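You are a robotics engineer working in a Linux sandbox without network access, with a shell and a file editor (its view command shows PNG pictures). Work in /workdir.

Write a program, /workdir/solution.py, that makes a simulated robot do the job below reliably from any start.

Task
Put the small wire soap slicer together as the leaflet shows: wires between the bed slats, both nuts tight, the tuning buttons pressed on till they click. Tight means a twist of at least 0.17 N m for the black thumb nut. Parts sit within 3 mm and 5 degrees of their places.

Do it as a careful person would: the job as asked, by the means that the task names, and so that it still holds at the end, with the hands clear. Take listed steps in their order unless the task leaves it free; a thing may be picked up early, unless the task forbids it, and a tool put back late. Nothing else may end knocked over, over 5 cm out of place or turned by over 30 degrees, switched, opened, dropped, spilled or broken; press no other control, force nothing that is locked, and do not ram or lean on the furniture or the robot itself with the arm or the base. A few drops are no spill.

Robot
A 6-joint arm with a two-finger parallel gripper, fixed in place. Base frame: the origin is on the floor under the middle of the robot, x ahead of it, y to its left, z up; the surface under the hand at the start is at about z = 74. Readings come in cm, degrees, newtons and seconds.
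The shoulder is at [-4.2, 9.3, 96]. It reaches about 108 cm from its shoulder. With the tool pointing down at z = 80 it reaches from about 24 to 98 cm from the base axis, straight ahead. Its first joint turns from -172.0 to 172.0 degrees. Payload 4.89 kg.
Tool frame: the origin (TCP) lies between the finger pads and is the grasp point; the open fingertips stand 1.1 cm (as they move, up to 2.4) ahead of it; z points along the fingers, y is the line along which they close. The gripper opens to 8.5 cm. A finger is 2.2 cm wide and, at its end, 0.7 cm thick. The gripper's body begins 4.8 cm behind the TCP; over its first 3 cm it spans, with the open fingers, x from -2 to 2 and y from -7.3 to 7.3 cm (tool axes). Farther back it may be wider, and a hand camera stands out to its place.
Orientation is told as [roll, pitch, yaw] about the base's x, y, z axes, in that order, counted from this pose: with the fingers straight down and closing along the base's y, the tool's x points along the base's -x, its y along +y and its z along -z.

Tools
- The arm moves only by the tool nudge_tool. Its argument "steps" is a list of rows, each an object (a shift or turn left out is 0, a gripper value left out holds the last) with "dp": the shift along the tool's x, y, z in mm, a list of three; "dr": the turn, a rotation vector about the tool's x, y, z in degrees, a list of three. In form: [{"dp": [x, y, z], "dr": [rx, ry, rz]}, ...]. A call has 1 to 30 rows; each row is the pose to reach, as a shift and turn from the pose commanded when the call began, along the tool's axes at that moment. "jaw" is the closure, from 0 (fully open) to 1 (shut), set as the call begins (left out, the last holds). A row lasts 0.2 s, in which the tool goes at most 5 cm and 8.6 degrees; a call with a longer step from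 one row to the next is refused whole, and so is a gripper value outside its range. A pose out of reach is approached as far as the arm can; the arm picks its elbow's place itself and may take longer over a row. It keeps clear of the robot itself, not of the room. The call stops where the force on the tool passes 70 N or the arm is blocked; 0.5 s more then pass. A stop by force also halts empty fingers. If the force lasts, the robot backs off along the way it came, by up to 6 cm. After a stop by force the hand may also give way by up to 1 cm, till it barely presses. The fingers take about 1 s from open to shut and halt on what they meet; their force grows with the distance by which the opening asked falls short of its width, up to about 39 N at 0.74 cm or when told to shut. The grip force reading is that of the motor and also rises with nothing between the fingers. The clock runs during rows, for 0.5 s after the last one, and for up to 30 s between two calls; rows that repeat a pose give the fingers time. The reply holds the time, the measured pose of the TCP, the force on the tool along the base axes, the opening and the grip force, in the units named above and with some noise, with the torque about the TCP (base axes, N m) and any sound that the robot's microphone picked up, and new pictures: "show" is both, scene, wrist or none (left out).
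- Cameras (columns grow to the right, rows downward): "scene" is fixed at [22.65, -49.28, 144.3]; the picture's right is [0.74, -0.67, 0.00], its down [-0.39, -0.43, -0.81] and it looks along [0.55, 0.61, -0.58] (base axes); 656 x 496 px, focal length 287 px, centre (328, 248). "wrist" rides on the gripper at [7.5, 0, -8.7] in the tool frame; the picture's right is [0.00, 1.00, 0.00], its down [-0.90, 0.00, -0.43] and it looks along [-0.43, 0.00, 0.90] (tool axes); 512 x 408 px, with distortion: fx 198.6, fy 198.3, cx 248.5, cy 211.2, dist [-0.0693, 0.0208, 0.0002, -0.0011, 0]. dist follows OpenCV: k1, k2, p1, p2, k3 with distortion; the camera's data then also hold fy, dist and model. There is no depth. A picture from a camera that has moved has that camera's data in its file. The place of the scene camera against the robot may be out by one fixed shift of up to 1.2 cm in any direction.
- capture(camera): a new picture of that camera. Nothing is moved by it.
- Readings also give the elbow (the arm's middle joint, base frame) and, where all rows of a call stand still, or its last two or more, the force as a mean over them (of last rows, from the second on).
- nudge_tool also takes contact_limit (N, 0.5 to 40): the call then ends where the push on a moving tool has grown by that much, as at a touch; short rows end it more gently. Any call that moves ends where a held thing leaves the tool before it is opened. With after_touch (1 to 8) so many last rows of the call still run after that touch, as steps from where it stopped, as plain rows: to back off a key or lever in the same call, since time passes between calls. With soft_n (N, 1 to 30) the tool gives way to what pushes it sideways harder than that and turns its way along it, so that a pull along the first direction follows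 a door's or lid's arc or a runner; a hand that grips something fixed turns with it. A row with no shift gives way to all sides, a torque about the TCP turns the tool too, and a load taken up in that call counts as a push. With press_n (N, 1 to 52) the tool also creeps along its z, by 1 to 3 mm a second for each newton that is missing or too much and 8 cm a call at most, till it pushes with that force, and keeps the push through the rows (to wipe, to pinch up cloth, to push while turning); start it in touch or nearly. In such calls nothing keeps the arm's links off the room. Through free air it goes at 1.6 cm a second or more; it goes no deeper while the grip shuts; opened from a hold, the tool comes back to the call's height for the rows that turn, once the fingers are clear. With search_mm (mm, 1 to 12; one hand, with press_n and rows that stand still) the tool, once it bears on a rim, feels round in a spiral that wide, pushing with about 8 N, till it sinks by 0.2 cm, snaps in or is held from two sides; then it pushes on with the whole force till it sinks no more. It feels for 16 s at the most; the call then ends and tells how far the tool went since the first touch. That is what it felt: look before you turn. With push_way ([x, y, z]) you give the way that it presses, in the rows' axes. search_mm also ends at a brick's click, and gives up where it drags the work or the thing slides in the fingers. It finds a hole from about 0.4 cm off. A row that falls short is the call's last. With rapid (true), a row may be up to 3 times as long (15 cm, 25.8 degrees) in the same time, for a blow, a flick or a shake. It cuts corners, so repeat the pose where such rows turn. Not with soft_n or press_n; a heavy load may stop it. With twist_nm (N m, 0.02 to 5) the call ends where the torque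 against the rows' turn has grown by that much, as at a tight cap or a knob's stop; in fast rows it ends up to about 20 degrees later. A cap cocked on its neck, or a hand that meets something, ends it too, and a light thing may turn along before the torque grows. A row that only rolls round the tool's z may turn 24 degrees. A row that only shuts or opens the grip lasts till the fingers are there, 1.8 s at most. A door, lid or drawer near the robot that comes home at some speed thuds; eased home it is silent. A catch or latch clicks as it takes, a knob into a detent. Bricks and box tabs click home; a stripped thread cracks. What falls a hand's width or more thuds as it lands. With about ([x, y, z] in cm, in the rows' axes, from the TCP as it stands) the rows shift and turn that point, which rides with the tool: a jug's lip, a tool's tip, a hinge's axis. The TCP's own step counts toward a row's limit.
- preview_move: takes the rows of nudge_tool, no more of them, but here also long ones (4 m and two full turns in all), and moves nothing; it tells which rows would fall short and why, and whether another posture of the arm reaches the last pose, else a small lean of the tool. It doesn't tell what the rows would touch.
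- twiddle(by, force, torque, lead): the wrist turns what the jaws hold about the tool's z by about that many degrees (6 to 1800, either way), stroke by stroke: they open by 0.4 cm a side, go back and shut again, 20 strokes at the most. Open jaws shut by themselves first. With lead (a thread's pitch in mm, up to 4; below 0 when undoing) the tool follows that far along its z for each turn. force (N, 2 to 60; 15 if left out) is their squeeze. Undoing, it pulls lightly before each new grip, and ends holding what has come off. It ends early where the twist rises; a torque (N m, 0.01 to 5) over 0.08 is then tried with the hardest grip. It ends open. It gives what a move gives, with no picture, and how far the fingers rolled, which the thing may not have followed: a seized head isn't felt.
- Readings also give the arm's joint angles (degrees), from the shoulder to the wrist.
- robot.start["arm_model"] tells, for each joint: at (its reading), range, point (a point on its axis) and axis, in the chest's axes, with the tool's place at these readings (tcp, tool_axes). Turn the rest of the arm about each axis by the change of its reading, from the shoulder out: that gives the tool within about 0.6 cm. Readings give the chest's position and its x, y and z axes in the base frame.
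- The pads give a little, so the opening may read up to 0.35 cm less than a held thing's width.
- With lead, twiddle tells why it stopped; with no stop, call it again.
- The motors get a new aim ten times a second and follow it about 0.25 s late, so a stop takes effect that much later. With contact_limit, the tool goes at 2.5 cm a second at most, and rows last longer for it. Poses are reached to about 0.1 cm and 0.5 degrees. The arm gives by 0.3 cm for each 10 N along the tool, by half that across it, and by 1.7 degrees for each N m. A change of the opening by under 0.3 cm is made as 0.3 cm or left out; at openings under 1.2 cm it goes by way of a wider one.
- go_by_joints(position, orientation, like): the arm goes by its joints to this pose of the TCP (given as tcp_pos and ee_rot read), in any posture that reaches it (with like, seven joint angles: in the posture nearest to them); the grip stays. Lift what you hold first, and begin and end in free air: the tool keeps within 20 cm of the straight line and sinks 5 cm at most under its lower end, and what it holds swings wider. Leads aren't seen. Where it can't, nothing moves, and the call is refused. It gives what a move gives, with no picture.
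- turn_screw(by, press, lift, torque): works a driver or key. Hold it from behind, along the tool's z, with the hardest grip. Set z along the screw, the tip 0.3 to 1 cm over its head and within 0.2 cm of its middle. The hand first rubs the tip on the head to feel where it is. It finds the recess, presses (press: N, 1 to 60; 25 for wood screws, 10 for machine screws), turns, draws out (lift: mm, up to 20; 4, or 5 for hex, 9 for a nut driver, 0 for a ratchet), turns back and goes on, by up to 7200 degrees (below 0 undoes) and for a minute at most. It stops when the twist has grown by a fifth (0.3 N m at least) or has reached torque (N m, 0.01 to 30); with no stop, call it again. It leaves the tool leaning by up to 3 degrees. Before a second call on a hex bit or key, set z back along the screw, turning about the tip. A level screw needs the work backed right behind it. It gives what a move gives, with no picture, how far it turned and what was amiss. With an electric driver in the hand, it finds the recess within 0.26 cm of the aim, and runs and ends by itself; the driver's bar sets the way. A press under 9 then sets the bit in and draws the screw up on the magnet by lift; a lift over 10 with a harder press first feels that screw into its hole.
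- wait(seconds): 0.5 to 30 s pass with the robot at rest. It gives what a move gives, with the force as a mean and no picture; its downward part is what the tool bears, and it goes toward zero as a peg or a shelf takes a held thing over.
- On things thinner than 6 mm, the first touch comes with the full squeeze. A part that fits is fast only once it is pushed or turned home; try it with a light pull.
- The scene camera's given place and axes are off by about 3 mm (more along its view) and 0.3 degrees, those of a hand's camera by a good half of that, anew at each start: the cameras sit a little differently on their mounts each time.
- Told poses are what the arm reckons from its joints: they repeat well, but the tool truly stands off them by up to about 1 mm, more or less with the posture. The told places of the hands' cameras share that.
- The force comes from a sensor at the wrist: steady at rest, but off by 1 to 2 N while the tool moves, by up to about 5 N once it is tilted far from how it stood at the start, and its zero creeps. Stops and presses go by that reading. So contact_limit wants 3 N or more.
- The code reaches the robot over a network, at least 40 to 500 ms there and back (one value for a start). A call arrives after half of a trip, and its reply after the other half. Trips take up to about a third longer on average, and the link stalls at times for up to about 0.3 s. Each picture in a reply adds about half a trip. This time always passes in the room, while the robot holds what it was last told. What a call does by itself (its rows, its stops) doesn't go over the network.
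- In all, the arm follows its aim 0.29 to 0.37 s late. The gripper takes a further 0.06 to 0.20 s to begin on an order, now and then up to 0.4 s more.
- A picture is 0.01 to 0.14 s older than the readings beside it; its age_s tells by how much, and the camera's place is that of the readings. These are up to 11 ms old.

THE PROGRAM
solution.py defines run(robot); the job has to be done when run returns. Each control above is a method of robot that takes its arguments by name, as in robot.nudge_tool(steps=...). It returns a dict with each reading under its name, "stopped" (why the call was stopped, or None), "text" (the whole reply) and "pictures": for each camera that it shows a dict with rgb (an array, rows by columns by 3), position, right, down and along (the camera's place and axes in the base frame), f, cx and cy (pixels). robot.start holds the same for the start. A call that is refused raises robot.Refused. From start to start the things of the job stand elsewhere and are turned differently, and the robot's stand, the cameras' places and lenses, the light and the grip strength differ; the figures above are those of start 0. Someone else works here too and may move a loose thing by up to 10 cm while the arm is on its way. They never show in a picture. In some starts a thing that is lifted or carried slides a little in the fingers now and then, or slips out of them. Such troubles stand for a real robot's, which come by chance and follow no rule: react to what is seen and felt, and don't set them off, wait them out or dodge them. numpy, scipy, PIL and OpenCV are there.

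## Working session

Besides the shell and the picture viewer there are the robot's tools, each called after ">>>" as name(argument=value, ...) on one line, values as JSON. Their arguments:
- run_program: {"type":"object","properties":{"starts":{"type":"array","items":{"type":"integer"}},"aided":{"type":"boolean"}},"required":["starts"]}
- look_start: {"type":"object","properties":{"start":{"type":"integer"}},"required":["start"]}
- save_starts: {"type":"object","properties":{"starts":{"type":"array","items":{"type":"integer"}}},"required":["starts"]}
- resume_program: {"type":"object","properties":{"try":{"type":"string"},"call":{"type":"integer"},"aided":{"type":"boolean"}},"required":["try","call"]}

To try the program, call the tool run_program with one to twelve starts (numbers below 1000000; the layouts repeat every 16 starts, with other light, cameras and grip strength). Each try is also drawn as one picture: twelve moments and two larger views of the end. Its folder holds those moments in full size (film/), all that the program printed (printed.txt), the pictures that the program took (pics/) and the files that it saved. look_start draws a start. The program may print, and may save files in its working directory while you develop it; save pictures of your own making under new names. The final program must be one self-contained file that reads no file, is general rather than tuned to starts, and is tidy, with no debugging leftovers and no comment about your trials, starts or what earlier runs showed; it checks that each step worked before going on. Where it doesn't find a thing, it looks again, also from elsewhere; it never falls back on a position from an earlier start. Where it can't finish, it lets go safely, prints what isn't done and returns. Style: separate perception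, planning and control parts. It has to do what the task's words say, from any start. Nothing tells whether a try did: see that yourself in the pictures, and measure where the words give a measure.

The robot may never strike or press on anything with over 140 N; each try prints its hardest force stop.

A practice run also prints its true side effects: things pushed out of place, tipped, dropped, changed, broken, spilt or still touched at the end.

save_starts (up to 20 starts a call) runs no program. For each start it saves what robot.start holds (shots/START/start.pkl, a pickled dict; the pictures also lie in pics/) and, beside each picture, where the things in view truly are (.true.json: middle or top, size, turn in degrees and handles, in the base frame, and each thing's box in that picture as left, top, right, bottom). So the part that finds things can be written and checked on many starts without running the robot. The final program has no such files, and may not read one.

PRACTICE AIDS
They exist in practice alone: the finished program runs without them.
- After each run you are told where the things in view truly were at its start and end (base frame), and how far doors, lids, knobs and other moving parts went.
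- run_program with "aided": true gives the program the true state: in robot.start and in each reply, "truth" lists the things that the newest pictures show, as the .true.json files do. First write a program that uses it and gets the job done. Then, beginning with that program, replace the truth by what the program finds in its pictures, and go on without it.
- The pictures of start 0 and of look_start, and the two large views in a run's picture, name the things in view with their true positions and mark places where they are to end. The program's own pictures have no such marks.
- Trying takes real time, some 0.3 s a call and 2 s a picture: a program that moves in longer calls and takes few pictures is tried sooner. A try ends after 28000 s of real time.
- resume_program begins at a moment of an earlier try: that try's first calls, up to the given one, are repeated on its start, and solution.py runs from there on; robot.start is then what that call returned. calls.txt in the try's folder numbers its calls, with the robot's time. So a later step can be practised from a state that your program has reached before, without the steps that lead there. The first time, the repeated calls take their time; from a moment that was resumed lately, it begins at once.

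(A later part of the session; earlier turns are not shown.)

```bash
cd /workdir && ls src dev && wc -l src/* && cat src/00_geometry.py src/10_models.py
```

```text
dev:
base.py
build.py
dbg.py
dims.py
e1.py
e10.py
e2.py
e3.py
e4.py
e5.py
e6.py
e7.py
e8.py
e9.py
layouts.py
lib.py
meas.py
mont.py
sum.py
t1.py
t2.py
tcomp.py
tdetect.py
twall.py

src:
00_geometry.py
10_models.py
20_vision.py
25_detect.py
30_scene.py
40_kinematics.py
50_planner.py
60_hand.py
70_job.py
  174 src/00_geometry.py
  171 src/10_models.py
  328 src/20_vision.py
  136 src/25_detect.py
  270 src/30_scene.py
   69 src/40_kinematics.py
  177 src/50_planner.py
   79 src/60_hand.py
  371 src/70_job.py
 1775 total
"""Assemble the small wire soap slicer: slats, wire arm, straps, nuts, tuning buttons.

Lengths are in cm, angles in degrees, forces in N. Poses are 4 x 4 matrices; a part's own
frame has its origin in the middle of its underside, with z up.
"""
import itertools
import math
from dataclasses import dataclass, field
from functools import cached_property, lru_cache

import cv2
import numpy as np
from scipy import ndimage, sparse
from scipy.spatial.transform import Rotation

# ======================================================================================
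# Geometry
# ======================================================================================

X, Y, Z = np.eye(3)


def shift(x=0.0, y=0.0, z=0.0):
    pose = np.eye(4)
    pose[:3, 3] = x, y, z
    return pose


def turn(axis, degrees=1.0):
    """Rotation by the vector axis * degrees."""
    pose = np.eye(4)
    pose[:3, :3] = Rotation.from_rotvec(np.multiply(axis, degrees), degrees=True).as_matrix()
    return pose


def inverse(pose):
    result = np.eye(4)
    result[:3, :3] = pose[:3, :3].T
    result[:3, 3] = -pose[:3, :3].T @ pose[:3, 3]
    return result


def apply(pose, points):
    return np.asarray(points, float) @ pose[:3, :3].T + pose[:3, 3]


def rotation_vector(pose):
    return Rotation.from_matrix(pose[:3, :3]).as_rotvec(degrees=True)


def unit(vectors):
    vectors = np.asarray(vectors, float)
    return vectors / np.maximum(np.linalg.norm(vectors, axis=-1, keepdims=True), 1e-9)


def wrap(degrees):
    return (degrees + 180.0) % 360.0 - 180.0


def bearing(vector):
    return math.degrees(math.atan2(vector[1], vector[0]))


def lean(pose):
    """Angle between a pose's z axis and the vertical."""
    return math.degrees(math.acos(np.clip(pose[2, 2], -1.0, 1.0)))


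def upright(x, y, z, yaw=0.0):
    return shift(x, y, z) @ turn(Z, yaw)


def gap(first, second):
    """Distance and angle between two poses."""
    step = inverse(first) @ second
    return np.linalg.norm(step[:3, 3]), np.linalg.norm(rotation_vector(step))


def blend(first, second, share):
    step = inverse(first) @ second
    return first @ shift(*(share * step[:3, 3])) @ turn(rotation_vector(step), share)


@dataclass
class Solid:
    """A box, or a cylinder along its own z. The trim names the edges that pictures show well."""
    pose: np.ndarray
    half: np.ndarray
    cylinder: bool = False
    trim: str = "outline"
    shade: str = "any"
    fillet: float = 0.0

    def moved(self, pose):
        return Solid(pose @ self.pose, self.half, self.cylinder, self.trim, self.shade, self.fillet)


def box(xs, ys, zs, **looks):
    limits = np.sort([xs, ys, zs], axis=1)
    return Solid(shift(*limits.mean(axis=1)), np.diff(limits, axis=1)[:, 0] / 2, **looks)


def beam(start, end, half_x, half_y, **looks):
    """A solid whose z axis runs from start to end and whose x axis stays nearest to x."""
    start, end = np.array(start, float), np.array(end, float)
    along = unit(end - start)
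    second = unit(np.cross(along, X if abs(along[0]) < 0.9 else Y))
    pose = shift(*(start + end) / 2)
    pose[:3, :3] = np.column_stack([np.cross(second, along), second, along])
    return Solid(pose, np.array([half_x, half_y, np.linalg.norm(end - start) / 2]), **looks)


def rod(start, end, radius, **looks):
    return beam(start, end, radius, radius, cylinder=True, **looks)


def post(x, y, zs, radius, **looks):
    return rod((x, y, zs[0]), (x, y, zs[1]), radius, **looks)


class Solids:
    """A group of solids that answers ray and distance queries."""

    def __init__(self, solids):
        solids = [solid for solid in solids if solid.trim != "hole"]
        self.axes = np.array([solid.pose[:3, :3] for solid in solids]).reshape(-1, 3, 3)
        self.centres = np.array([solid.pose[:3, 3] for solid in solids]).reshape(-1, 1, 3)
        self.half = np.array([solid.half for solid in solids]).reshape(-1, 1, 3)
        self.cylinder = np.array([solid.cylinder for solid in solids], bool)

    def _local(self, points):
        return (np.atleast_2d(points)[None] - self.centres) @ self.axes

    def blocks(self, eye, points, pad=0.0):
        """For each point, whether a solid (grown by pad) lies between it and the eye."""
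        start = self._local(eye)
        way = self._local(points) - start
        way[np.abs(way) < 1e-9] = 1e-9
        half = self.half + pad
        low, high = (-half - start) / way, (half - start) / way
        enter, leave = np.minimum(low, high).max(axis=2), np.maximum(low, high).min(axis=2)
        c = self.cylinder
        a = (way[c, :, :2] ** 2).sum(axis=2)
        b = (way[c, :, :2] * start[c, :, :2]).sum(axis=2)
        root = b * b - a * ((start[c, :, :2] ** 2).sum(axis=2) - half[c, :, 0] ** 2)
        reach = np.sqrt(np.maximum(root, 0.0))
        enter[c] = np.maximum(enter[c], (-b - reach) / a)
        leave[c] = np.minimum(leave[c], (-b + reach) / a)
        return ((enter < leave) & (enter < 1.0) & (leave > 0.0)).any(axis=0)

    def distance(self, points):
        """For each point, its signed distance from the nearest solid."""
        local = self._local(points)
        excess = np.abs(local) - self.half
        c = self.cylinder
        excess[c, :, 0] = np.hypot(local[c, :, 0], local[c, :, 1]) - self.half[c, :, 0]
        excess[c, :, 1] = -1e3
        each = np.linalg.norm(np.maximum(excess, 0.0), axis=2) + np.minimum(excess.max(axis=2), 0.0)
        return each.min(axis=0, initial=1e3)


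def skin(solids, spacing):
    """Points spread over the surfaces of solids."""
    points = []
    for solid in solids:
        ticks = [np.linspace(-1, 1, math.ceil(2 * half / spacing) + 1) for half in solid.half]
        grid = np.stack(np.meshgrid(*ticks), axis=-1).reshape(-1, 3)
        grid = grid[np.abs(grid).max(axis=1) > 0.999]
        if solid.cylinder:
            grid[:, :2] = unit(grid[:, :2]) * np.abs(grid[:, :2]).max(axis=1, keepdims=True)
        points.append(apply(solid.pose, grid * solid.half))
    return np.vstack(points)


# ======================================================================================
# The kit and the hand
# ======================================================================================

SIDES = (-1, 1)
PITCH = 2.86                   # between neighbouring slats, and between wires
RAIL_X = 10.4
BAR_YS = (-4.4, 2.4)           # the frame's cross bars, which carry the slat pins
BED_Z, PAD_Z, BLOCK_Z, STUD_Z = 2.2, 2.6, 4.0, 5.6
DOWEL_Y, AXLE_Y, STUD_Y = 4.7, 6.4, 9.9
SLAT_HOLE_YS = (-3.04, 3.76)
SLAT_STOP_YS = (-5.55, -4.85)
SLAT_STOP_Z = 3.8
PLATE = 0.9                    # thickness of a slat and of a strap
ARM_BAR_Y = 8.1
HANDLE_ZS = (10.85, 12.4)
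TUNER_ZS = (2.2, 3.1)
KNOB_HEIGHT = 1.5              # of a nut and of a button
BOARD_THICKNESS = 0.8
LEAFLET_FOOT, LEAFLET_RIDGE = 9.6, (0, 4.5, 26.5)


def hole(x, y, z, radius):
    """The mouth of a hole; one at height zero opens downward."""
    return post(x, y, (z - 0.1 if z else 0.1, z), radius, trim="hole", shade="light")


def frame_solids():
    tube, block = dict(shade="teal", fillet=0.25), dict(shade="teal", fillet=0.08)
    solids = [box((-9.4, 9.4), (y - 1.1, y + 1.1), (0.3, BED_Z + 0.04), **tube) for y in BAR_YS]
    solids += [post(PITCH * k, y, (BED_Z, BED_Z + 0.7), 0.3, fillet=0.08) for k in range(-2, 3) for y in BAR_YS]
    for side in SIDES:
        x, xs = side * RAIL_X, (side * 9.43, side * 11.21)
        solids += [box((side * 9.31, side * 11.5), (-11.2, 11.2), (0.3, BED_Z + 0.03), **tube),
                   box(xs, (3.8, AXLE_Y - 0.58), (BED_Z, BLOCK_Z), **block),
                   box(xs, (AXLE_Y + 0.58, 10.8), (BED_Z, BLOCK_Z), **block),
                   box(xs, (AXLE_Y - 0.58, AXLE_Y + 0.58), (BED_Z, 2.8), trim="none", shade="teal"),
                   box((side * 9.36, side * 11.2), (-10.68, -8.92), (BED_Z, PAD_Z), shade="dark", fillet=0.05),
                   post(x, DOWEL_Y, (BLOCK_Z, BLOCK_Z + 0.62), 0.29, fillet=0.08),
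                   post(x, STUD_Y, (BLOCK_Z, STUD_Z), 0.27, fillet=0.08)]
    return solids


def slat_solids():
    return [box((-1.3, 1.3), (SLAT_STOP_YS[1], 5.55), (0, PLATE), trim="creases", shade="light"),
            box((-1.28, 1.28), SLAT_STOP_YS, (0, SLAT_STOP_Z), shade="light", fillet=0.1),
            *(hole(0, y, z, 0.315) for y in SLAT_HOLE_YS for z in (0, PLATE))]


def arm_solids():
    tube = dict(shade="teal", fillet=0.2)
    solids = [box((-10.8, 10.8), (-ARM_BAR_Y - 0.92, -ARM_BAR_Y + 0.92), (0.05, 1.6), **tube),
              box((-9.42, 9.42), (ARM_BAR_Y - 0.78, ARM_BAR_Y + 0.78), (0.05, 1.6), **tube),
              box((-8.3, 8.3), (-0.78, 0.78), HANDLE_ZS, **tube)]
    for k in range(4):
        solids += [post(PITCH * (k - 1.5), -ARM_BAR_Y, (1.6, TUNER_ZS[0]), 0.775),
                   post(PITCH * (k - 1.5), -ARM_BAR_Y, TUNER_ZS, 0.28, trim="none")]
    for side in SIDES:
        bow = [(ARM_BAR_Y * math.cos(a), 5.0 + 6.65 * math.sin(a)) for a in np.linspace(0, math.pi, 15)]
        bow = [(side * 8.4, y, z) for y, z in [(ARM_BAR_Y, 1.5), *bow, (-ARM_BAR_Y, 1.5)]]
        solids += [rod(start, end, 0.67, trim="sides", shade="teal") for start, end in zip(bow, bow[1:])]
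        solids.append(rod((side * 9.4, ARM_BAR_Y, 0.8), (side * 11.25, ARM_BAR_Y, 0.8), 0.47))
    return solids


def strap_solids():
    return [box((-0.79, 0.79), (-3.49, 3.49), (0, PLATE), trim="creases"),
            *(hole(0, side * (STUD_Y - DOWEL_Y) / 2, z, 0.35) for side in SIDES for z in (0, PLATE))]


def nut_solids():
    return [post(0, 0, (0.5, KNOB_HEIGHT), 1.23, shade="dark", fillet=0.08), post(0, 0, (0, 0.5), 0.6, shade="dark"),
            *(hole(0, 0, z, 0.31) for z in (0, KNOB_HEIGHT))]


def button_solids():
    return [post(0, 0, (0, KNOB_HEIGHT), 0.9, shade="dark", fillet=0.15)]


def leaflet_solids():
    return [beam((0, side * LEAFLET_FOOT, 0), LEAFLET_RIDGE, 21.0, 0.1, shade="light",
                 trim="outline" if side < 0 else "none") for side in SIDES]


SHAPES = {"frame": frame_solids(), "slat": slat_solids(), "arm": arm_solids(), "strap": strap_solids(),
          "nut": nut_solids(), "button": button_solids(), "leaflet": leaflet_solids(),
          "board": [box((-12, 12), (-14, 14), (0, BOARD_THICKNESS), shade="dark")]}

COUNTS = {"frame": 1, "arm": 1, "leaflet": 1, "board": 2, "slat": 5, "strap": 2, "nut": 2, "button": 4}

ARM_SEAT = shift(0, AXLE_Y - ARM_BAR_Y, PAD_Z)
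SEATS = {      # where the parts belong on the frame, in the leaflet's order
    "slat": [shift(PITCH * k, BAR_YS[0] - SLAT_HOLE_YS[0], BED_Z) for k in range(-2, 3)],
    "arm": [ARM_SEAT],
    "strap": [shift(side * RAIL_X, (DOWEL_Y + STUD_Y) / 2, BLOCK_Z) for side in SIDES],
    "nut": [shift(side * RAIL_X, STUD_Y, BLOCK_Z + PLATE) for side in SIDES],
    "button": [ARM_SEAT @ shift(PITCH * (k - 1.5), -ARM_BAR_Y, TUNER_ZS[0] + 0.05) for k in range(4)]}


@lru_cache
def body(kind):
    """A part's solids as one group, and points in and on them."""
    solids = [solid for solid in SHAPES[kind] if solid.trim != "hole"]
    return Solids(solids), np.vstack([skin(solids, 1.0), [solid.pose[:3, 3] for solid in solids]])


@lru_cache
def middle(kind):
    points = body(kind)[1]
    return (points.min(axis=0) + points.max(axis=0)) / 2


UPRIGHT = np.eye(4)
STANCES = {    # the ways in which a part can lie on a flat top
    "slat": [UPRIGHT, turn(Y, 90), turn(Y, -90), turn(X, -15) @ turn(Y, 180)],
    "arm": [UPRIGHT],
    "strap": [UPRIGHT, turn(Y, 90)],
    "nut": [UPRIGHT, turn(X, 38), turn(X, 90), turn(X, 180)],
    "button": [UPRIGHT, turn(X, 90), turn(X, 180)]}
ROUND = ("nut", "button")


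def lying(kind, stance, point, yaw=0.0):
    """The pose of a part that lies in this stance with its middle over a point."""
    pose = turn(Z, yaw) @ stance @ shift(*-middle(kind))
    return shift(*point) @ shift(z=-apply(pose, body(kind)[1])[:, 2].min()) @ pose


def flipped(kind, pose):
    """The pose with top and bottom exchanged."""
    return pose @ shift(*middle(kind)) @ turn(Y, 180) @ shift(*-middle(kind))


FULL_OPENING = 8.5
LENS = shift(7.5, 0, -8.8) @ turn(Y, -25.4) @ turn(Z, 90)   # the wrist camera in the tool frame


def fingertip(opening):
    """How far the fingertips stand ahead of the TCP; the finger links swing on an arc."""
    return math.sqrt(5.75 ** 2 - (opening / 2 - 0.57) ** 2) - 3.3


def hand_solids(opening):
    """The fingers with their links and the gripper's body, in the tool frame."""
    half, tip = opening / 2, fingertip(opening)
    swing = math.radians(47 * (1 - opening / FULL_OPENING) - 7)
    solids = [post(0, 0, (-19, -8.6), 3.8), box((-3.0, 3.0), (-3.4, 3.4), (-8.6, -6.1))]
    for side in SIDES:
        knuckle = (0, side * (half + 0.75), tip - 4.45)
        heel = (0, side * (half + 2.5), tip - 5.1)
        crank = (0, side * (3.06 + 3.17 * math.cos(swing)), -8.35 + 3.17 * math.sin(swing))
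        solids += [box((-1.1, 1.1), (side * half, side * (half + 0.7)), (tip - 3.8, tip)),
                   box((-0.75, 0.75), (side * (half + 0.7), side * (half + 1.25)), (tip - 4.5, tip - 1.2)),
                   rod(np.subtract(knuckle, 1.8 * X), np.add(knuckle, 1.8 * X), 0.55),
                   rod(np.subtract(heel, 1.35 * X), np.add(heel, 1.35 * X), 0.55),
                   beam(knuckle, heel, 0.75, 0.6), beam(heel, crank, 1.35, 0.55),
                   beam((0, side * 1.32, -7.75), knuckle, 1.95, 0.6),
                   beam((0, side * 3.06, -8.35), crank, 1.0, 0.7)]
    return solids


HOUSINGS = [box((-1.8, 1.8), (-1.7, 1.7), (-2.8, 0.0)).moved(LENS),
            box((-5.4, -3.5), (-1.6, 1.6), (-12.2, -8.0)), post(0, 0, (-32, -20), 6.0)]


@lru_cache
def hand_points(opening):
    solids = hand_solids(opening)
    return np.vstack([skin(solids[2:], 0.7), skin(solids[:2] + HOUSINGS, 1.6)])
```

```bash
cd /workdir && cat src/20_vision.py src/25_detect.py
```

```text
# ======================================================================================
# Perception: pictures and the fitting of part models to their edges
# ======================================================================================

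class View:
    """One wrist picture, with the hand's pose and opening at that moment."""

    def __init__(self, picture, tool, opening, mount=np.eye(4)):
        self.rgb = np.asarray(picture["rgb"], np.float32)
        self.tool, self.opening, self.mount = tool, opening, mount
        left, _, right = np.linalg.svd(np.array([picture[k] for k in ("right", "down", "along")], float).T)
        self.told = shift(*picture["position"])
        self.told[:3, :3] = left @ right
        self.focal = np.array([picture["f"], picture.get("fy", picture["f"])], float)
        self.centre = np.array([picture["cx"], picture["cy"]], float)
        self.distortion = np.array(picture.get("dist", np.zeros(5)), float)

    @property
    def camera(self):
        """The camera's pose, corrected by what is known of its mount."""
        return self.told @ self.mount

    def remount(self, mount):
        self.mount = mount
        vars(self).pop("clear", None)

    @property
    def eye(self):
        return self.camera[:3, 3]

    def project(self, points):
        local = apply(inverse(self.camera), points)
        depth = np.maximum(local[..., 2], 1e-3)
        x, y = np.clip(local[..., 0] / depth, -3, 3), np.clip(local[..., 1] / depth, -3, 3)
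        k1, k2, p1, p2, k3 = self.distortion
        r = x * x + y * y
        gain = 1 + r * (k1 + r * (k2 + r * k3))
        bent = np.stack([x * gain + 2 * p1 * x * y + p2 * (r + 2 * x * x),
                         y * gain + 2 * p2 * x * y + p1 * (r + 2 * y * y)], axis=-1)
        return bent * self.focal + self.centre

    @cached_property
    def clear(self):
        """Mask of the pixels that the hand itself does not cover."""
        mask = np.ones(self.rgb.shape[:2], np.uint8)
        for solid in hand_solids(self.opening):
            points = apply(self.tool, skin([solid], 1.5))
            points = points[apply(inverse(self.camera), points)[:, 2] > 1.0]
            cv2.fillConvexPoly(mask, cv2.convexHull(np.round(self.project(points)).astype(np.int32)), 0)
        mask[[0, -1]], mask[:, [0, -1]] = 0, 0
        return cv2.erode(mask, np.ones((7, 7), np.uint8)).astype(np.float32)

    @cached_property
    def smooth(self):
        return cv2.GaussianBlur(self.rgb, (0, 0), 0.6)

    def sees(self, points, hiding):
        """For each point, whether it is in the picture and hidden neither by the hand nor by these solids."""
        ahead = apply(inverse(self.camera), points)[:, 2] > 1.0
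        return ahead & (self.read(self.clear, self.project(points)) > 0.99) & ~hiding.blocks(self.eye, points)

    @staticmethod
    def read(image, pixels):
        """Bilinear samples of an image; zero outside it."""
        shape = pixels.shape[:-1]
        flat = np.asarray(pixels, np.float32).reshape(shape[0], -1, 2)
        return cv2.remap(image, flat, None, cv2.INTER_LINEAR).reshape(shape + image.shape[2:])


def tealness(rgb):
    """Above zero on the painted steel whatever its shading, below zero on wood."""
    return (rgb[..., 1] - rgb[..., 0]) / (rgb[..., 1] + rgb[..., 0] + 10.0)


GRAZING = 0.45     # paint seen at a flatter angle mirrors its surroundings and has no clear edge
SHADES = ("any", "teal", "light", "dark")     # how a part differs from what lies beside it


def box_edges(solid, eye, spacing):
    """Points, tangents, outward directions and shade of a box's visible edges, in its own frame."""
    for along, (first, second) in enumerate(((1, 2), (0, 2), (0, 1))):
        length = solid.half[along] - min(0.2, solid.half[along] / 2)
        count = max(1, round(2 * length / spacing))
        for signs in itertools.product(SIDES, SIDES):
            faces = np.eye(3)[[first, second]] * np.array(signs)[:, None]
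            corner = faces.sum(axis=0) * (solid.half - solid.fillet)
            tangent = np.eye(3)[along]
            facing = faces @ unit(eye - corner)
            outward = unit(np.cross(tangent, eye - corner))
            outward *= np.sign(outward @ faces.sum(axis=0))
            if facing.min() < 0.03 and facing.max() > (GRAZING if solid.shade == "teal" else 0.1):
                bulge, shade = outward, solid.shade
            elif facing.min() > 0.15 and solid.trim == "creases":
                bulge, shade = unit(faces.sum(axis=0)), "any"
            else:
                continue
            steps = (np.arange(count) + 0.5) / count * 2 * length - length
            points = corner + solid.fillet * bulge + steps[:, None] * tangent
            yield points, np.tile(tangent, (count, 1)), np.tile(outward, (count, 1)), shade


def cylinder_edges(solid, eye, spacing):
    """The same for a cylinder, or for the rim of a hole (where outward points into the hole)."""
    radius, _, length = solid.half
    distance = math.hypot(eye[0], eye[1])
    if solid.trim != "hole" and distance > radius:
        count = max(1, round(2 * length / spacing))
        heights = ((np.arange(count) + 0.5) / count * 2 - 1) * (length - solid.fillet)
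        for side in SIDES:
            angle = math.atan2(eye[1], eye[0]) + side * math.acos(radius / distance)
            outward = np.array([math.cos(angle), math.sin(angle), 0.0])
            yield (radius * outward + heights[:, None] * Z, np.tile(Z, (count, 1)), np.tile(outward, (count, 1)),
                   solid.shade)
    if solid.trim == "sides":
        return
    count = max(20 if solid.trim == "hole" else 10, round(3 * math.pi * radius / spacing))
    angles = np.linspace(0, 2 * math.pi, count, endpoint=False)
    radial = np.column_stack([np.cos(angles), np.sin(angles), 0 * angles])
    tangents = np.cross(Z, radial)
    for end in SIDES:
        rim = (radius - solid.fillet) * radial + end * (length - solid.fillet) * Z
        cap_shows = end * eye[2] > length
        if solid.trim == "hole":
            if end > 0 and cap_shows:
                yield rim, tangents, -radial, solid.shade
            continue
        keep = (((eye - rim) * radial).sum(axis=1) > 0) != cap_shows
        outward = unit(np.cross(tangents, eye - rim))
        outward *= np.sign((outward * (radial + end * Z)).sum(axis=1, keepdims=True))
        yield (rim + solid.fillet * outward)[keep], tangents[keep], outward[keep], solid.shade


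@dataclass
class Edges:
    """Samples of a model's visible edges in one picture."""
    points: np.ndarray
    pixels: np.ndarray
    normals: np.ndarray
    shades: np.ndarray
    runs: np.ndarray          # samples of one run lie on the same edge and share its errors

    def only(self, keep):
        return Edges(*(values[keep] for values in vars(self).values()))


def visible_edges(view, solids, others=(), spacing=0.3):
    """Edges of the solids that neither they, the other solids nor the hand hide."""
    eye = view.eye
    columns = [(np.zeros((0, 3)),) * 3 + (np.zeros(0, int),) * 2]
    for solid in solids:
        if solid.trim != "none":
            trace = cylinder_edges if solid.cylinder else box_edges
            for points, tangents, outward, shade in trace(solid, apply(inverse(solid.pose), eye), spacing):
                axes = solid.pose[:3, :3].T
                columns.append((apply(solid.pose, points), tangents @ axes, outward @ axes,
                                np.full(len(points), SHADES.index(shade)), np.full(len(points), len(columns))))
    points, tangents, outward, shades, runs = (np.concatenate(column) for column in zip(*columns))
    pixels = view.project(points)
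    along = unit(view.project(points + 0.01 * tangents) - pixels)
    normals = along[:, ::-1] * (1, -1)
    normals *= np.sign((normals * (view.project(points + 0.01 * outward) - pixels)).sum(axis=1, keepdims=True))
    edges = Edges(points, pixels, normals, shades, runs)
    if not len(points):
        return edges
    keep = view.read(view.clear, pixels) > 0.99
    keep &= ~Solids(solids).blocks(eye, points + 0.1 * unit(eye - points), -0.09)
    keep &= ~Solids(others).blocks(eye, points + 0.5 * unit(eye - points), 0.08)
    beyond = points + outward * 0.012 * np.linalg.norm(eye - points, axis=1, keepdims=True)
    painted = Solids([solid for solid in (*solids, *others) if solid.shade == "teal"])
    keep &= ~(painted.blocks(eye, 2 * beyond - eye) & (shades == SHADES.index("teal")))
    return edges.only(keep)


PROFILE_STEP = 0.5


def edge_strength(view, edges, offsets):
    """How well the picture shows each edge at these distances (pixels) along its normal."""
    steps = np.concatenate([[offsets[0] - (offsets[1] - offsets[0])], offsets,
                            [offsets[-1] + (offsets[1] - offsets[0])]])
    line = edges.pixels[:, None] + steps[None, :, None] * edges.normals[:, None]
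    along = edges.normals[:, None, ::-1] * (0.9, -0.9)
    rgb = sum(view.read(view.smooth, line + k * along) for k in (-1, 0, 1)) / 3
    span = steps[2] - steps[0]
    drop = (rgb[:, :-2] - rgb[:, 2:]) / span
    level = rgb.mean(axis=(1, 2))[:, None] + 25.0
    by_shade = (np.linalg.norm(drop, axis=2) / math.sqrt(3) / level,
                (drop[..., 1] - drop[..., 0]) * 1.3 / level,
                drop @ (0.15, 0.25, 0.6) / level,
                -drop.mean(axis=2) / level)
    return np.maximum(np.choose(edges.shades[:, None], by_shade), 0.0) * view.read(view.clear, line[:, 1:-1])


def edge_peaks(view, edges, reach):
    """Offsets along the normals, the edge strength there, and a weight for each of its peaks."""
    offsets = np.arange(-math.ceil(reach / PROFILE_STEP) - 1, math.ceil(reach / PROFILE_STEP) + 2) * PROFILE_STEP
    strength = edge_strength(view, edges, offsets)
    peaks = np.zeros_like(strength)
    peaks[:, 1:-1] = (strength[:, 1:-1] >= strength[:, :-2]) & (strength[:, 1:-1] > strength[:, 2:])
    return offsets, strength, peaks * np.clip((strength - 0.012) / 0.04, 0, 1)


def match_edges(view, edges, reach):
    """Distance (pixels) from each sample to the picture's best edge nearby, and a weight for it."""
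    offsets, strength, peaks = edge_peaks(view, edges, reach)
    merit = strength * (peaks > 0) * np.exp(-0.5 * (offsets / reach) ** 2)
    rows, best = np.arange(len(merit)), merit[:, 1:-1].argmax(axis=1) + 1
    before, peak, after = (strength[rows, best + k] for k in (-1, 0, 1))
    between = 0.5 * (before - after) / np.minimum(before - 2 * peak + after, -1e-9)
    return offsets[best] + PROFILE_STEP * np.clip(between, -1, 1), peaks[rows, best]


def pixel_slopes(view, edges):
    """How far each sample moves along its normal (pixels) when it shifts by 1 cm along x, y, z."""
    return np.column_stack([((view.project(edges.points + 0.01 * axis) - edges.pixels) * edges.normals).sum(axis=1)
                            for axis in (X, Y, Z)]) / 0.01


def twist_slopes(slopes, points, pose):
    """The same for shifts (cm) along and turns (degrees) about a pose's own axes."""
    axes = pose[:3, :3]
    return np.hstack([slopes @ axes, np.radians(np.cross(points - pose[:3, 3], slopes)) @ axes])


def twisted(pose, twist):
    return pose @ shift(*twist[:3]) @ turn(twist[3:])


def twist_between(first, second):
    step = inverse(first) @ second
    return np.concatenate([step[:3, 3], rotation_vector(step)])


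@dataclass
class Fit:
    pose: np.ndarray
    support: float        # the share of the visible edges that the pictures bear out
    count: int

    @property
    def merit(self):
        """The support, discounted where it rests on few edges."""
        return self.support * self.count / (self.count + 8)


LEVEL = (5.0, 5.0, 0.02, 0.05, 0.05, 30.0)      # how far a part that lies level may be off its guess
MOUNT = (0.3, 0.3, 0.3, 0.2, 0.2, 0.2)          # and the camera off its told place
EDGE_NOISE, RUN_NOISE = 0.5, 0.2                # pixels, of one sample and of a whole edge
MODEL_NOISE = 0.025


def search_pose(views, shape, guess, play, others, reach, spacing):
    """The pose within reach (pixels) of the guess at which most edges agree with the pictures."""
    solids = [solid.moved(guess) for solid in shape]
    slopes, tables = [], []
    for view in views:
        edges = visible_edges(view, solids, others, spacing)
        if len(edges.points):
            slopes.append(twist_slopes(pixel_slopes(view, edges), edges.points, guess))
            offsets, _, peaks = edge_peaks(view, edges, 1.5 * reach)
            tables.append(peaks)
    if not slopes:
        return guess
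    slopes, table, play = np.vstack(slopes), np.vstack(tables), np.array(play)
    random = np.random.default_rng(0)
    twists = np.zeros((1, 6))
    for jitter, blur in ((reach / 2.5, 1.0 + reach / 8), (reach / 6, 1.3), (0.7, 0.9), (0.3, 0.7)):
        spread = np.linalg.inv(slopes.T @ slopes / len(slopes) / jitter ** 2 + np.diag(play ** -2.0))
        twists = np.vstack([twists, np.repeat(twists, 1500 // len(twists), axis=0)])
        twists[-1500:] += random.standard_normal((1500, 6)) @ np.linalg.cholesky(spread).T
        nearness = np.exp(-0.5 * ((offsets[:, None] - offsets) / blur) ** 2)
        merit = np.minimum(table @ nearness, 1.0)
        merit[:, [0, -1]] = 0.0
        columns = np.clip(np.rint((twists @ slopes.T - offsets[0]) / PROFILE_STEP), 0, len(offsets) - 1)
        scores = merit[np.arange(len(merit)), columns.astype(int)].mean(axis=1)
        twists = twists[np.argsort(0.005 * ((twists / play) ** 2).sum(axis=1) - scores)[:30]]
    return twisted(guess, twists[0])


def robust_step(rows, misses, weights, runs, scales, reach, stiffness, drift):
    """Least squares that shuns outliers and lets each run of samples be off as a whole."""
    members = sparse.csr_matrix((np.ones(len(runs)), (np.unique(runs, return_inverse=True)[1], np.arange(len(runs)))))
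    slack = RUN_NOISE ** 2 + (MODEL_NOISE * (members @ scales) / (members @ np.ones(len(runs)))) ** 2
    data = np.column_stack([rows, misses])
    step = np.zeros(len(drift))
    for share in (0.8, 0.5, 0.35, 0.3):
        trust = weights / (1 + ((misses - rows @ step) / (share * reach)) ** 2) ** 2 / EDGE_NOISE ** 2
        sums = members @ (data * trust[:, None])
        moments = data.T @ (data * trust[:, None]) - sums.T @ (sums / (members @ trust + 1 / slack)[:, None])
        step = np.linalg.solve(moments[:-1, :-1] + np.diag(stiffness), moments[:-1, -1] - stiffness * drift)
    return step


def fit_part(views, shape, guess, play=LEVEL, others=(), search=8, reaches=(2.5, 1.5, 1.5), spacing=0.3,
             calibrate=False):
    """Refine a part's pose so that its edges fall on those in the pictures.

    The play gives the spread of the pose about the guess, along and about its own axes.
    With calibrate, the camera's mount is refined too and written into the views.
    """
    pose = search_pose(views, shape, guess, play, others, search, 1.5 * spacing) if search else guess
    mount, swell = views[0].mount, 0.0
    stiffness = 1 / np.array([*play, *(MOUNT if calibrate else (1e-6,) * 6), 0.15]) ** 2
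    for reach in reaches:
        solids = [solid.moved(pose) for solid in shape]
        columns = []
        for number, view in enumerate(views):
            edges = visible_edges(view, solids, others, spacing)
            if len(edges.points):
                slopes = pixel_slopes(view, edges)
                rows = np.hstack([twist_slopes(slopes, edges.points, pose),
                                  -twist_slopes(slopes, edges.points, view.camera), np.ones((len(slopes), 1))])
                columns.append((rows, *match_edges(view, edges, reach), edges.runs + 10000 * number,
                                np.linalg.norm(slopes, axis=1)))
        if not columns:
            return Fit(guess, 0.0, 0)
        rows, misses, weights, runs, scales = (np.concatenate(column) for column in zip(*columns))
        misses = misses - swell
        drift = np.concatenate([twist_between(guess, pose), twist_between(np.eye(4), mount) * calibrate, [swell]])
        step = robust_step(rows, misses, weights, runs, scales, reach, stiffness, drift)
        pose, swell = twisted(pose, step[:6]), swell + step[12]
        if calibrate:
            mount = twisted(mount, step[6:12])
            for view in views:
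                view.remount(mount)
    return Fit(pose, float((weights * (np.abs(misses - rows @ step) < 1.0)).mean()), len(misses))


# ======================================================================================
# Perception: spotting parts anywhere on the table
# ======================================================================================

def paint_cue(rgb):
    return np.clip(tealness(rgb) / 0.08, 0.0, 1.0)


def pale_cue(rgb):
    return np.log(np.minimum(rgb[..., 0], rgb[..., 2]) + 15.0) / 0.3


def dark_cue(rgb):
    return -np.log(rgb.max(axis=-1) + 10.0) / 0.22


@dataclass
class Pattern:
    """Probes of a part's look: the cue is higher at each one's first point than at its other two."""
    cue: callable
    probes: list
    yaws: range
    cell: float


def across(xs, ys, z, way):
    """Probes over a narrow member, which is left on both sides by going this way."""
    return [[(x, y, z), np.add((x, y, z), way), np.subtract((x, y, z), way)] for x in xs for y in ys]


def versus(inside, outside):
    return [[inside, outside, outside]]


def around(inner, outer, z):
    """Probes over a round thing."""
    ways = [turn(Z, angle)[:3, 0] for angle in range(0, 360, 45)]
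    return [[radius * way + z * Z for radius in (inner, outer, -outer)] for way in ways]


def build_patterns():
    frame = across((-RAIL_X, RAIL_X), (-7.5, -1, 0, 7, 10), BED_Z, 2 * X)
    frame += across((-7, -2, 2, 7), BAR_YS, BED_Z, 2 * Y)
    arm = across((-7, -6, 6, 7), (-ARM_BAR_Y, ARM_BAR_Y), 1.6, 1.8 * Y) + across((-6, -2, 2, 6), (0,), 12.2, 1.8 * Y)
    slat = across((0.5, -0.5), (-2, 0, 2, 4.8), PLATE, 2.3 * X) + across((0,), (-5.2,), SLAT_STOP_Z - 0.3, 2.0 * X)
    strap = across((0,), (-1.7, -0.6, 0.6, 1.7), PLATE, 1.25 * X)
    board, leaflet = [], []
    for side in SIDES:
        frame += versus((side * RAIL_X, -8, BED_Z), (side * RAIL_X, -9.8, PAD_Z))
        frame += versus((side * RAIL_X, 10, BLOCK_Z), (side * RAIL_X, 12.5, BED_Z))
        arm += versus((side * 10.1, -ARM_BAR_Y, 1.5), (side * 10.3, ARM_BAR_Y, 1.2))
        arm += versus((side * PITCH / 2, ARM_BAR_Y, 1.6), (side * PITCH / 2, -ARM_BAR_Y, 2.4))
        arm += across((side * 8.4,), (-4, 4), 11.0, 1.6 * Y + 1.6 * side * X)
        slat += versus((side * 0.6, 4.8, PLATE), (side * 0.6, 6.4, PLATE))
        strap += versus((0, side * 1.7, PLATE), (0, side * 4.1, PLATE))
        strap += versus((0, side * 1.7, PLATE), (0, side * 2.6, PLATE))
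        for along in (-10, -5, 0, 5, 10):
            board += versus((side * 11.2, along * 1.2, 0.4), (side * 13.0, along * 1.2, 0.4))
            board += versus((along, side * 13.2, 0.4), (along, side * 15.0, 0.4))
        for z in (2, 6, 10):
            y = (LEAFLET_FOOT + LEAFLET_RIDGE[1]) * z / LEAFLET_RIDGE[2] - LEAFLET_FOOT
            leaflet += versus((side * 20, y, z), (side * 22.5, y, z))
        for x in (2, 8, 14, 19):
            leaflet += versus((side * x, 0.8 - LEAFLET_FOOT, 2), (side * x, -1.2 - LEAFLET_FOOT, 0))
    return {"frame": Pattern(paint_cue, frame, range(0, 360, 5), 0.5),
            "arm": Pattern(paint_cue, arm, range(0, 360, 5), 0.5),
            "slat": Pattern(pale_cue, slat, range(0, 360, 6), 0.3),
            "strap": Pattern(pale_cue, strap, range(0, 180, 8), 0.25),
            "nut": Pattern(dark_cue, around(1.0, 2.3, 0.6) + around(0.1, 0.7, KNOB_HEIGHT), range(1), 0.2),
            "button": Pattern(dark_cue, around(0.6, 1.7, 0.5), range(1), 0.2),
            "board": Pattern(lambda rgb: dark_cue(rgb) / 2, board, range(0, 180, 3), 0.5),
            "leaflet": Pattern(pale_cue, leaflet, range(0, 360, 3), 0.6)}


PATTERNS = build_patterns()


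def level_map(views, cues, xs, ys, height):
    """The pictures' cue projected onto a level plane; NaN where no picture shows it."""
    points = np.stack([*np.meshgrid(xs, ys, indexing="ij"), np.full((len(xs), len(ys)), height)], axis=-1)
    total, weights = 0.0, 0.0
    for view, cue in zip(views, cues):
        pixels, rays = view.project(points), points - view.eye
        weight = view.read(view.clear, pixels) * (rays @ view.camera[:3, 2] > 1) / (rays ** 2).sum(axis=-1) ** 2
        total, weights = total + weight * view.read(cue, pixels), weights + weight
    return (total / np.where(weights > 0, weights, np.nan)).astype(np.float32)


def spot(views, kind, level, centre, radius):
    """Rough poses, best first and each with its score, of what looks like such a part lying on this level."""
    pattern = PATTERNS[kind]
    probes, cell = np.array(pattern.probes, float), pattern.cell
    margin = math.ceil(np.linalg.norm(probes[..., :2], axis=-1).max() / cell) + 1
    size = 2 * math.ceil(radius / cell) + 1
    xs, ys = (start + cell * (np.arange(size + 2 * margin) - size // 2 - margin) for start in centre[:2])
    cues = [pattern.cue(view.smooth).astype(np.float32) for view in views]
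    maps = {z: level_map(views, cues, xs, ys, level + z) for z in np.unique(probes[..., 2])}
    best, best_yaw = np.zeros((size, size), np.float32), np.zeros((size, size))
    for yaw in pattern.yaws:
        corners = np.rint(apply(turn(Z, yaw), probes)[..., :2] / cell).astype(int) + margin
        score = np.zeros_like(best)
        for probe, corner in zip(probes, corners):
            inside, first, second = (maps[z][i:i + size, j:j + size] for z, (i, j) in zip(probe[:, 2], corner))
            score += np.minimum(np.fmax(inside - np.fmax(first, second), 0.0), 1.0)
        score = cv2.GaussianBlur(score / len(probes), (0, 0), 0.8)
        best_yaw[score > best] = yaw
        best = np.maximum(best, score)
    peaks = np.argwhere((best == ndimage.maximum_filter(best, 2 * round(1.0 / cell) + 1)) & (best > 0.2))
    peaks = sorted(peaks, key=lambda peak: -best[tuple(peak)])
    return [(upright(xs[i + margin], ys[j + margin], level, best_yaw[i, j]), float(best[i, j])) for i, j in peaks]


def likeness(views, kind, pose, hiding):
    """How well each picture by itself shows a part's look at this pose, on average over those that see it."""
    pattern, scores = PATTERNS[kind], []
    probes = apply(pose, pattern.probes)
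    for view in views:
        seen = view.sees(probes[:, 0] + 0.3 * Z, hiding)
        cue = pattern.cue(view.read(view.smooth, view.project(probes)))[seen]
        scores += list(np.clip(cue[:, 0] - cue[:, 1:].max(axis=1), 0.0, 1.0))
    return sum(scores) / (len(scores) + len(probes) / 2)


def socket_shows(views, pose, hiding):
    """Above zero if a button's lower end shows the dark socket, below zero if plain, zero if unseen."""
    ways = np.array([turn(Z, angle)[:3, 0] for angle in range(0, 360, 45)])
    centre, ring = apply(pose, np.vstack([0 * X, 0.15 * ways])), apply(pose, 0.6 * ways)
    evidence = 0.0
    for view in views:
        facing = unit(view.eye - pose[:3, 3]) @ -pose[:3, 2]
        if facing > 0.25 and view.sees(ring + 0.1 * Z, hiding).all():
            inner, outer = (view.read(view.smooth, view.project(points)).mean(axis=1) for points in (centre, ring))
            evidence += facing * (0.75 - inner.min() / np.median(outer))
    return evidence
```

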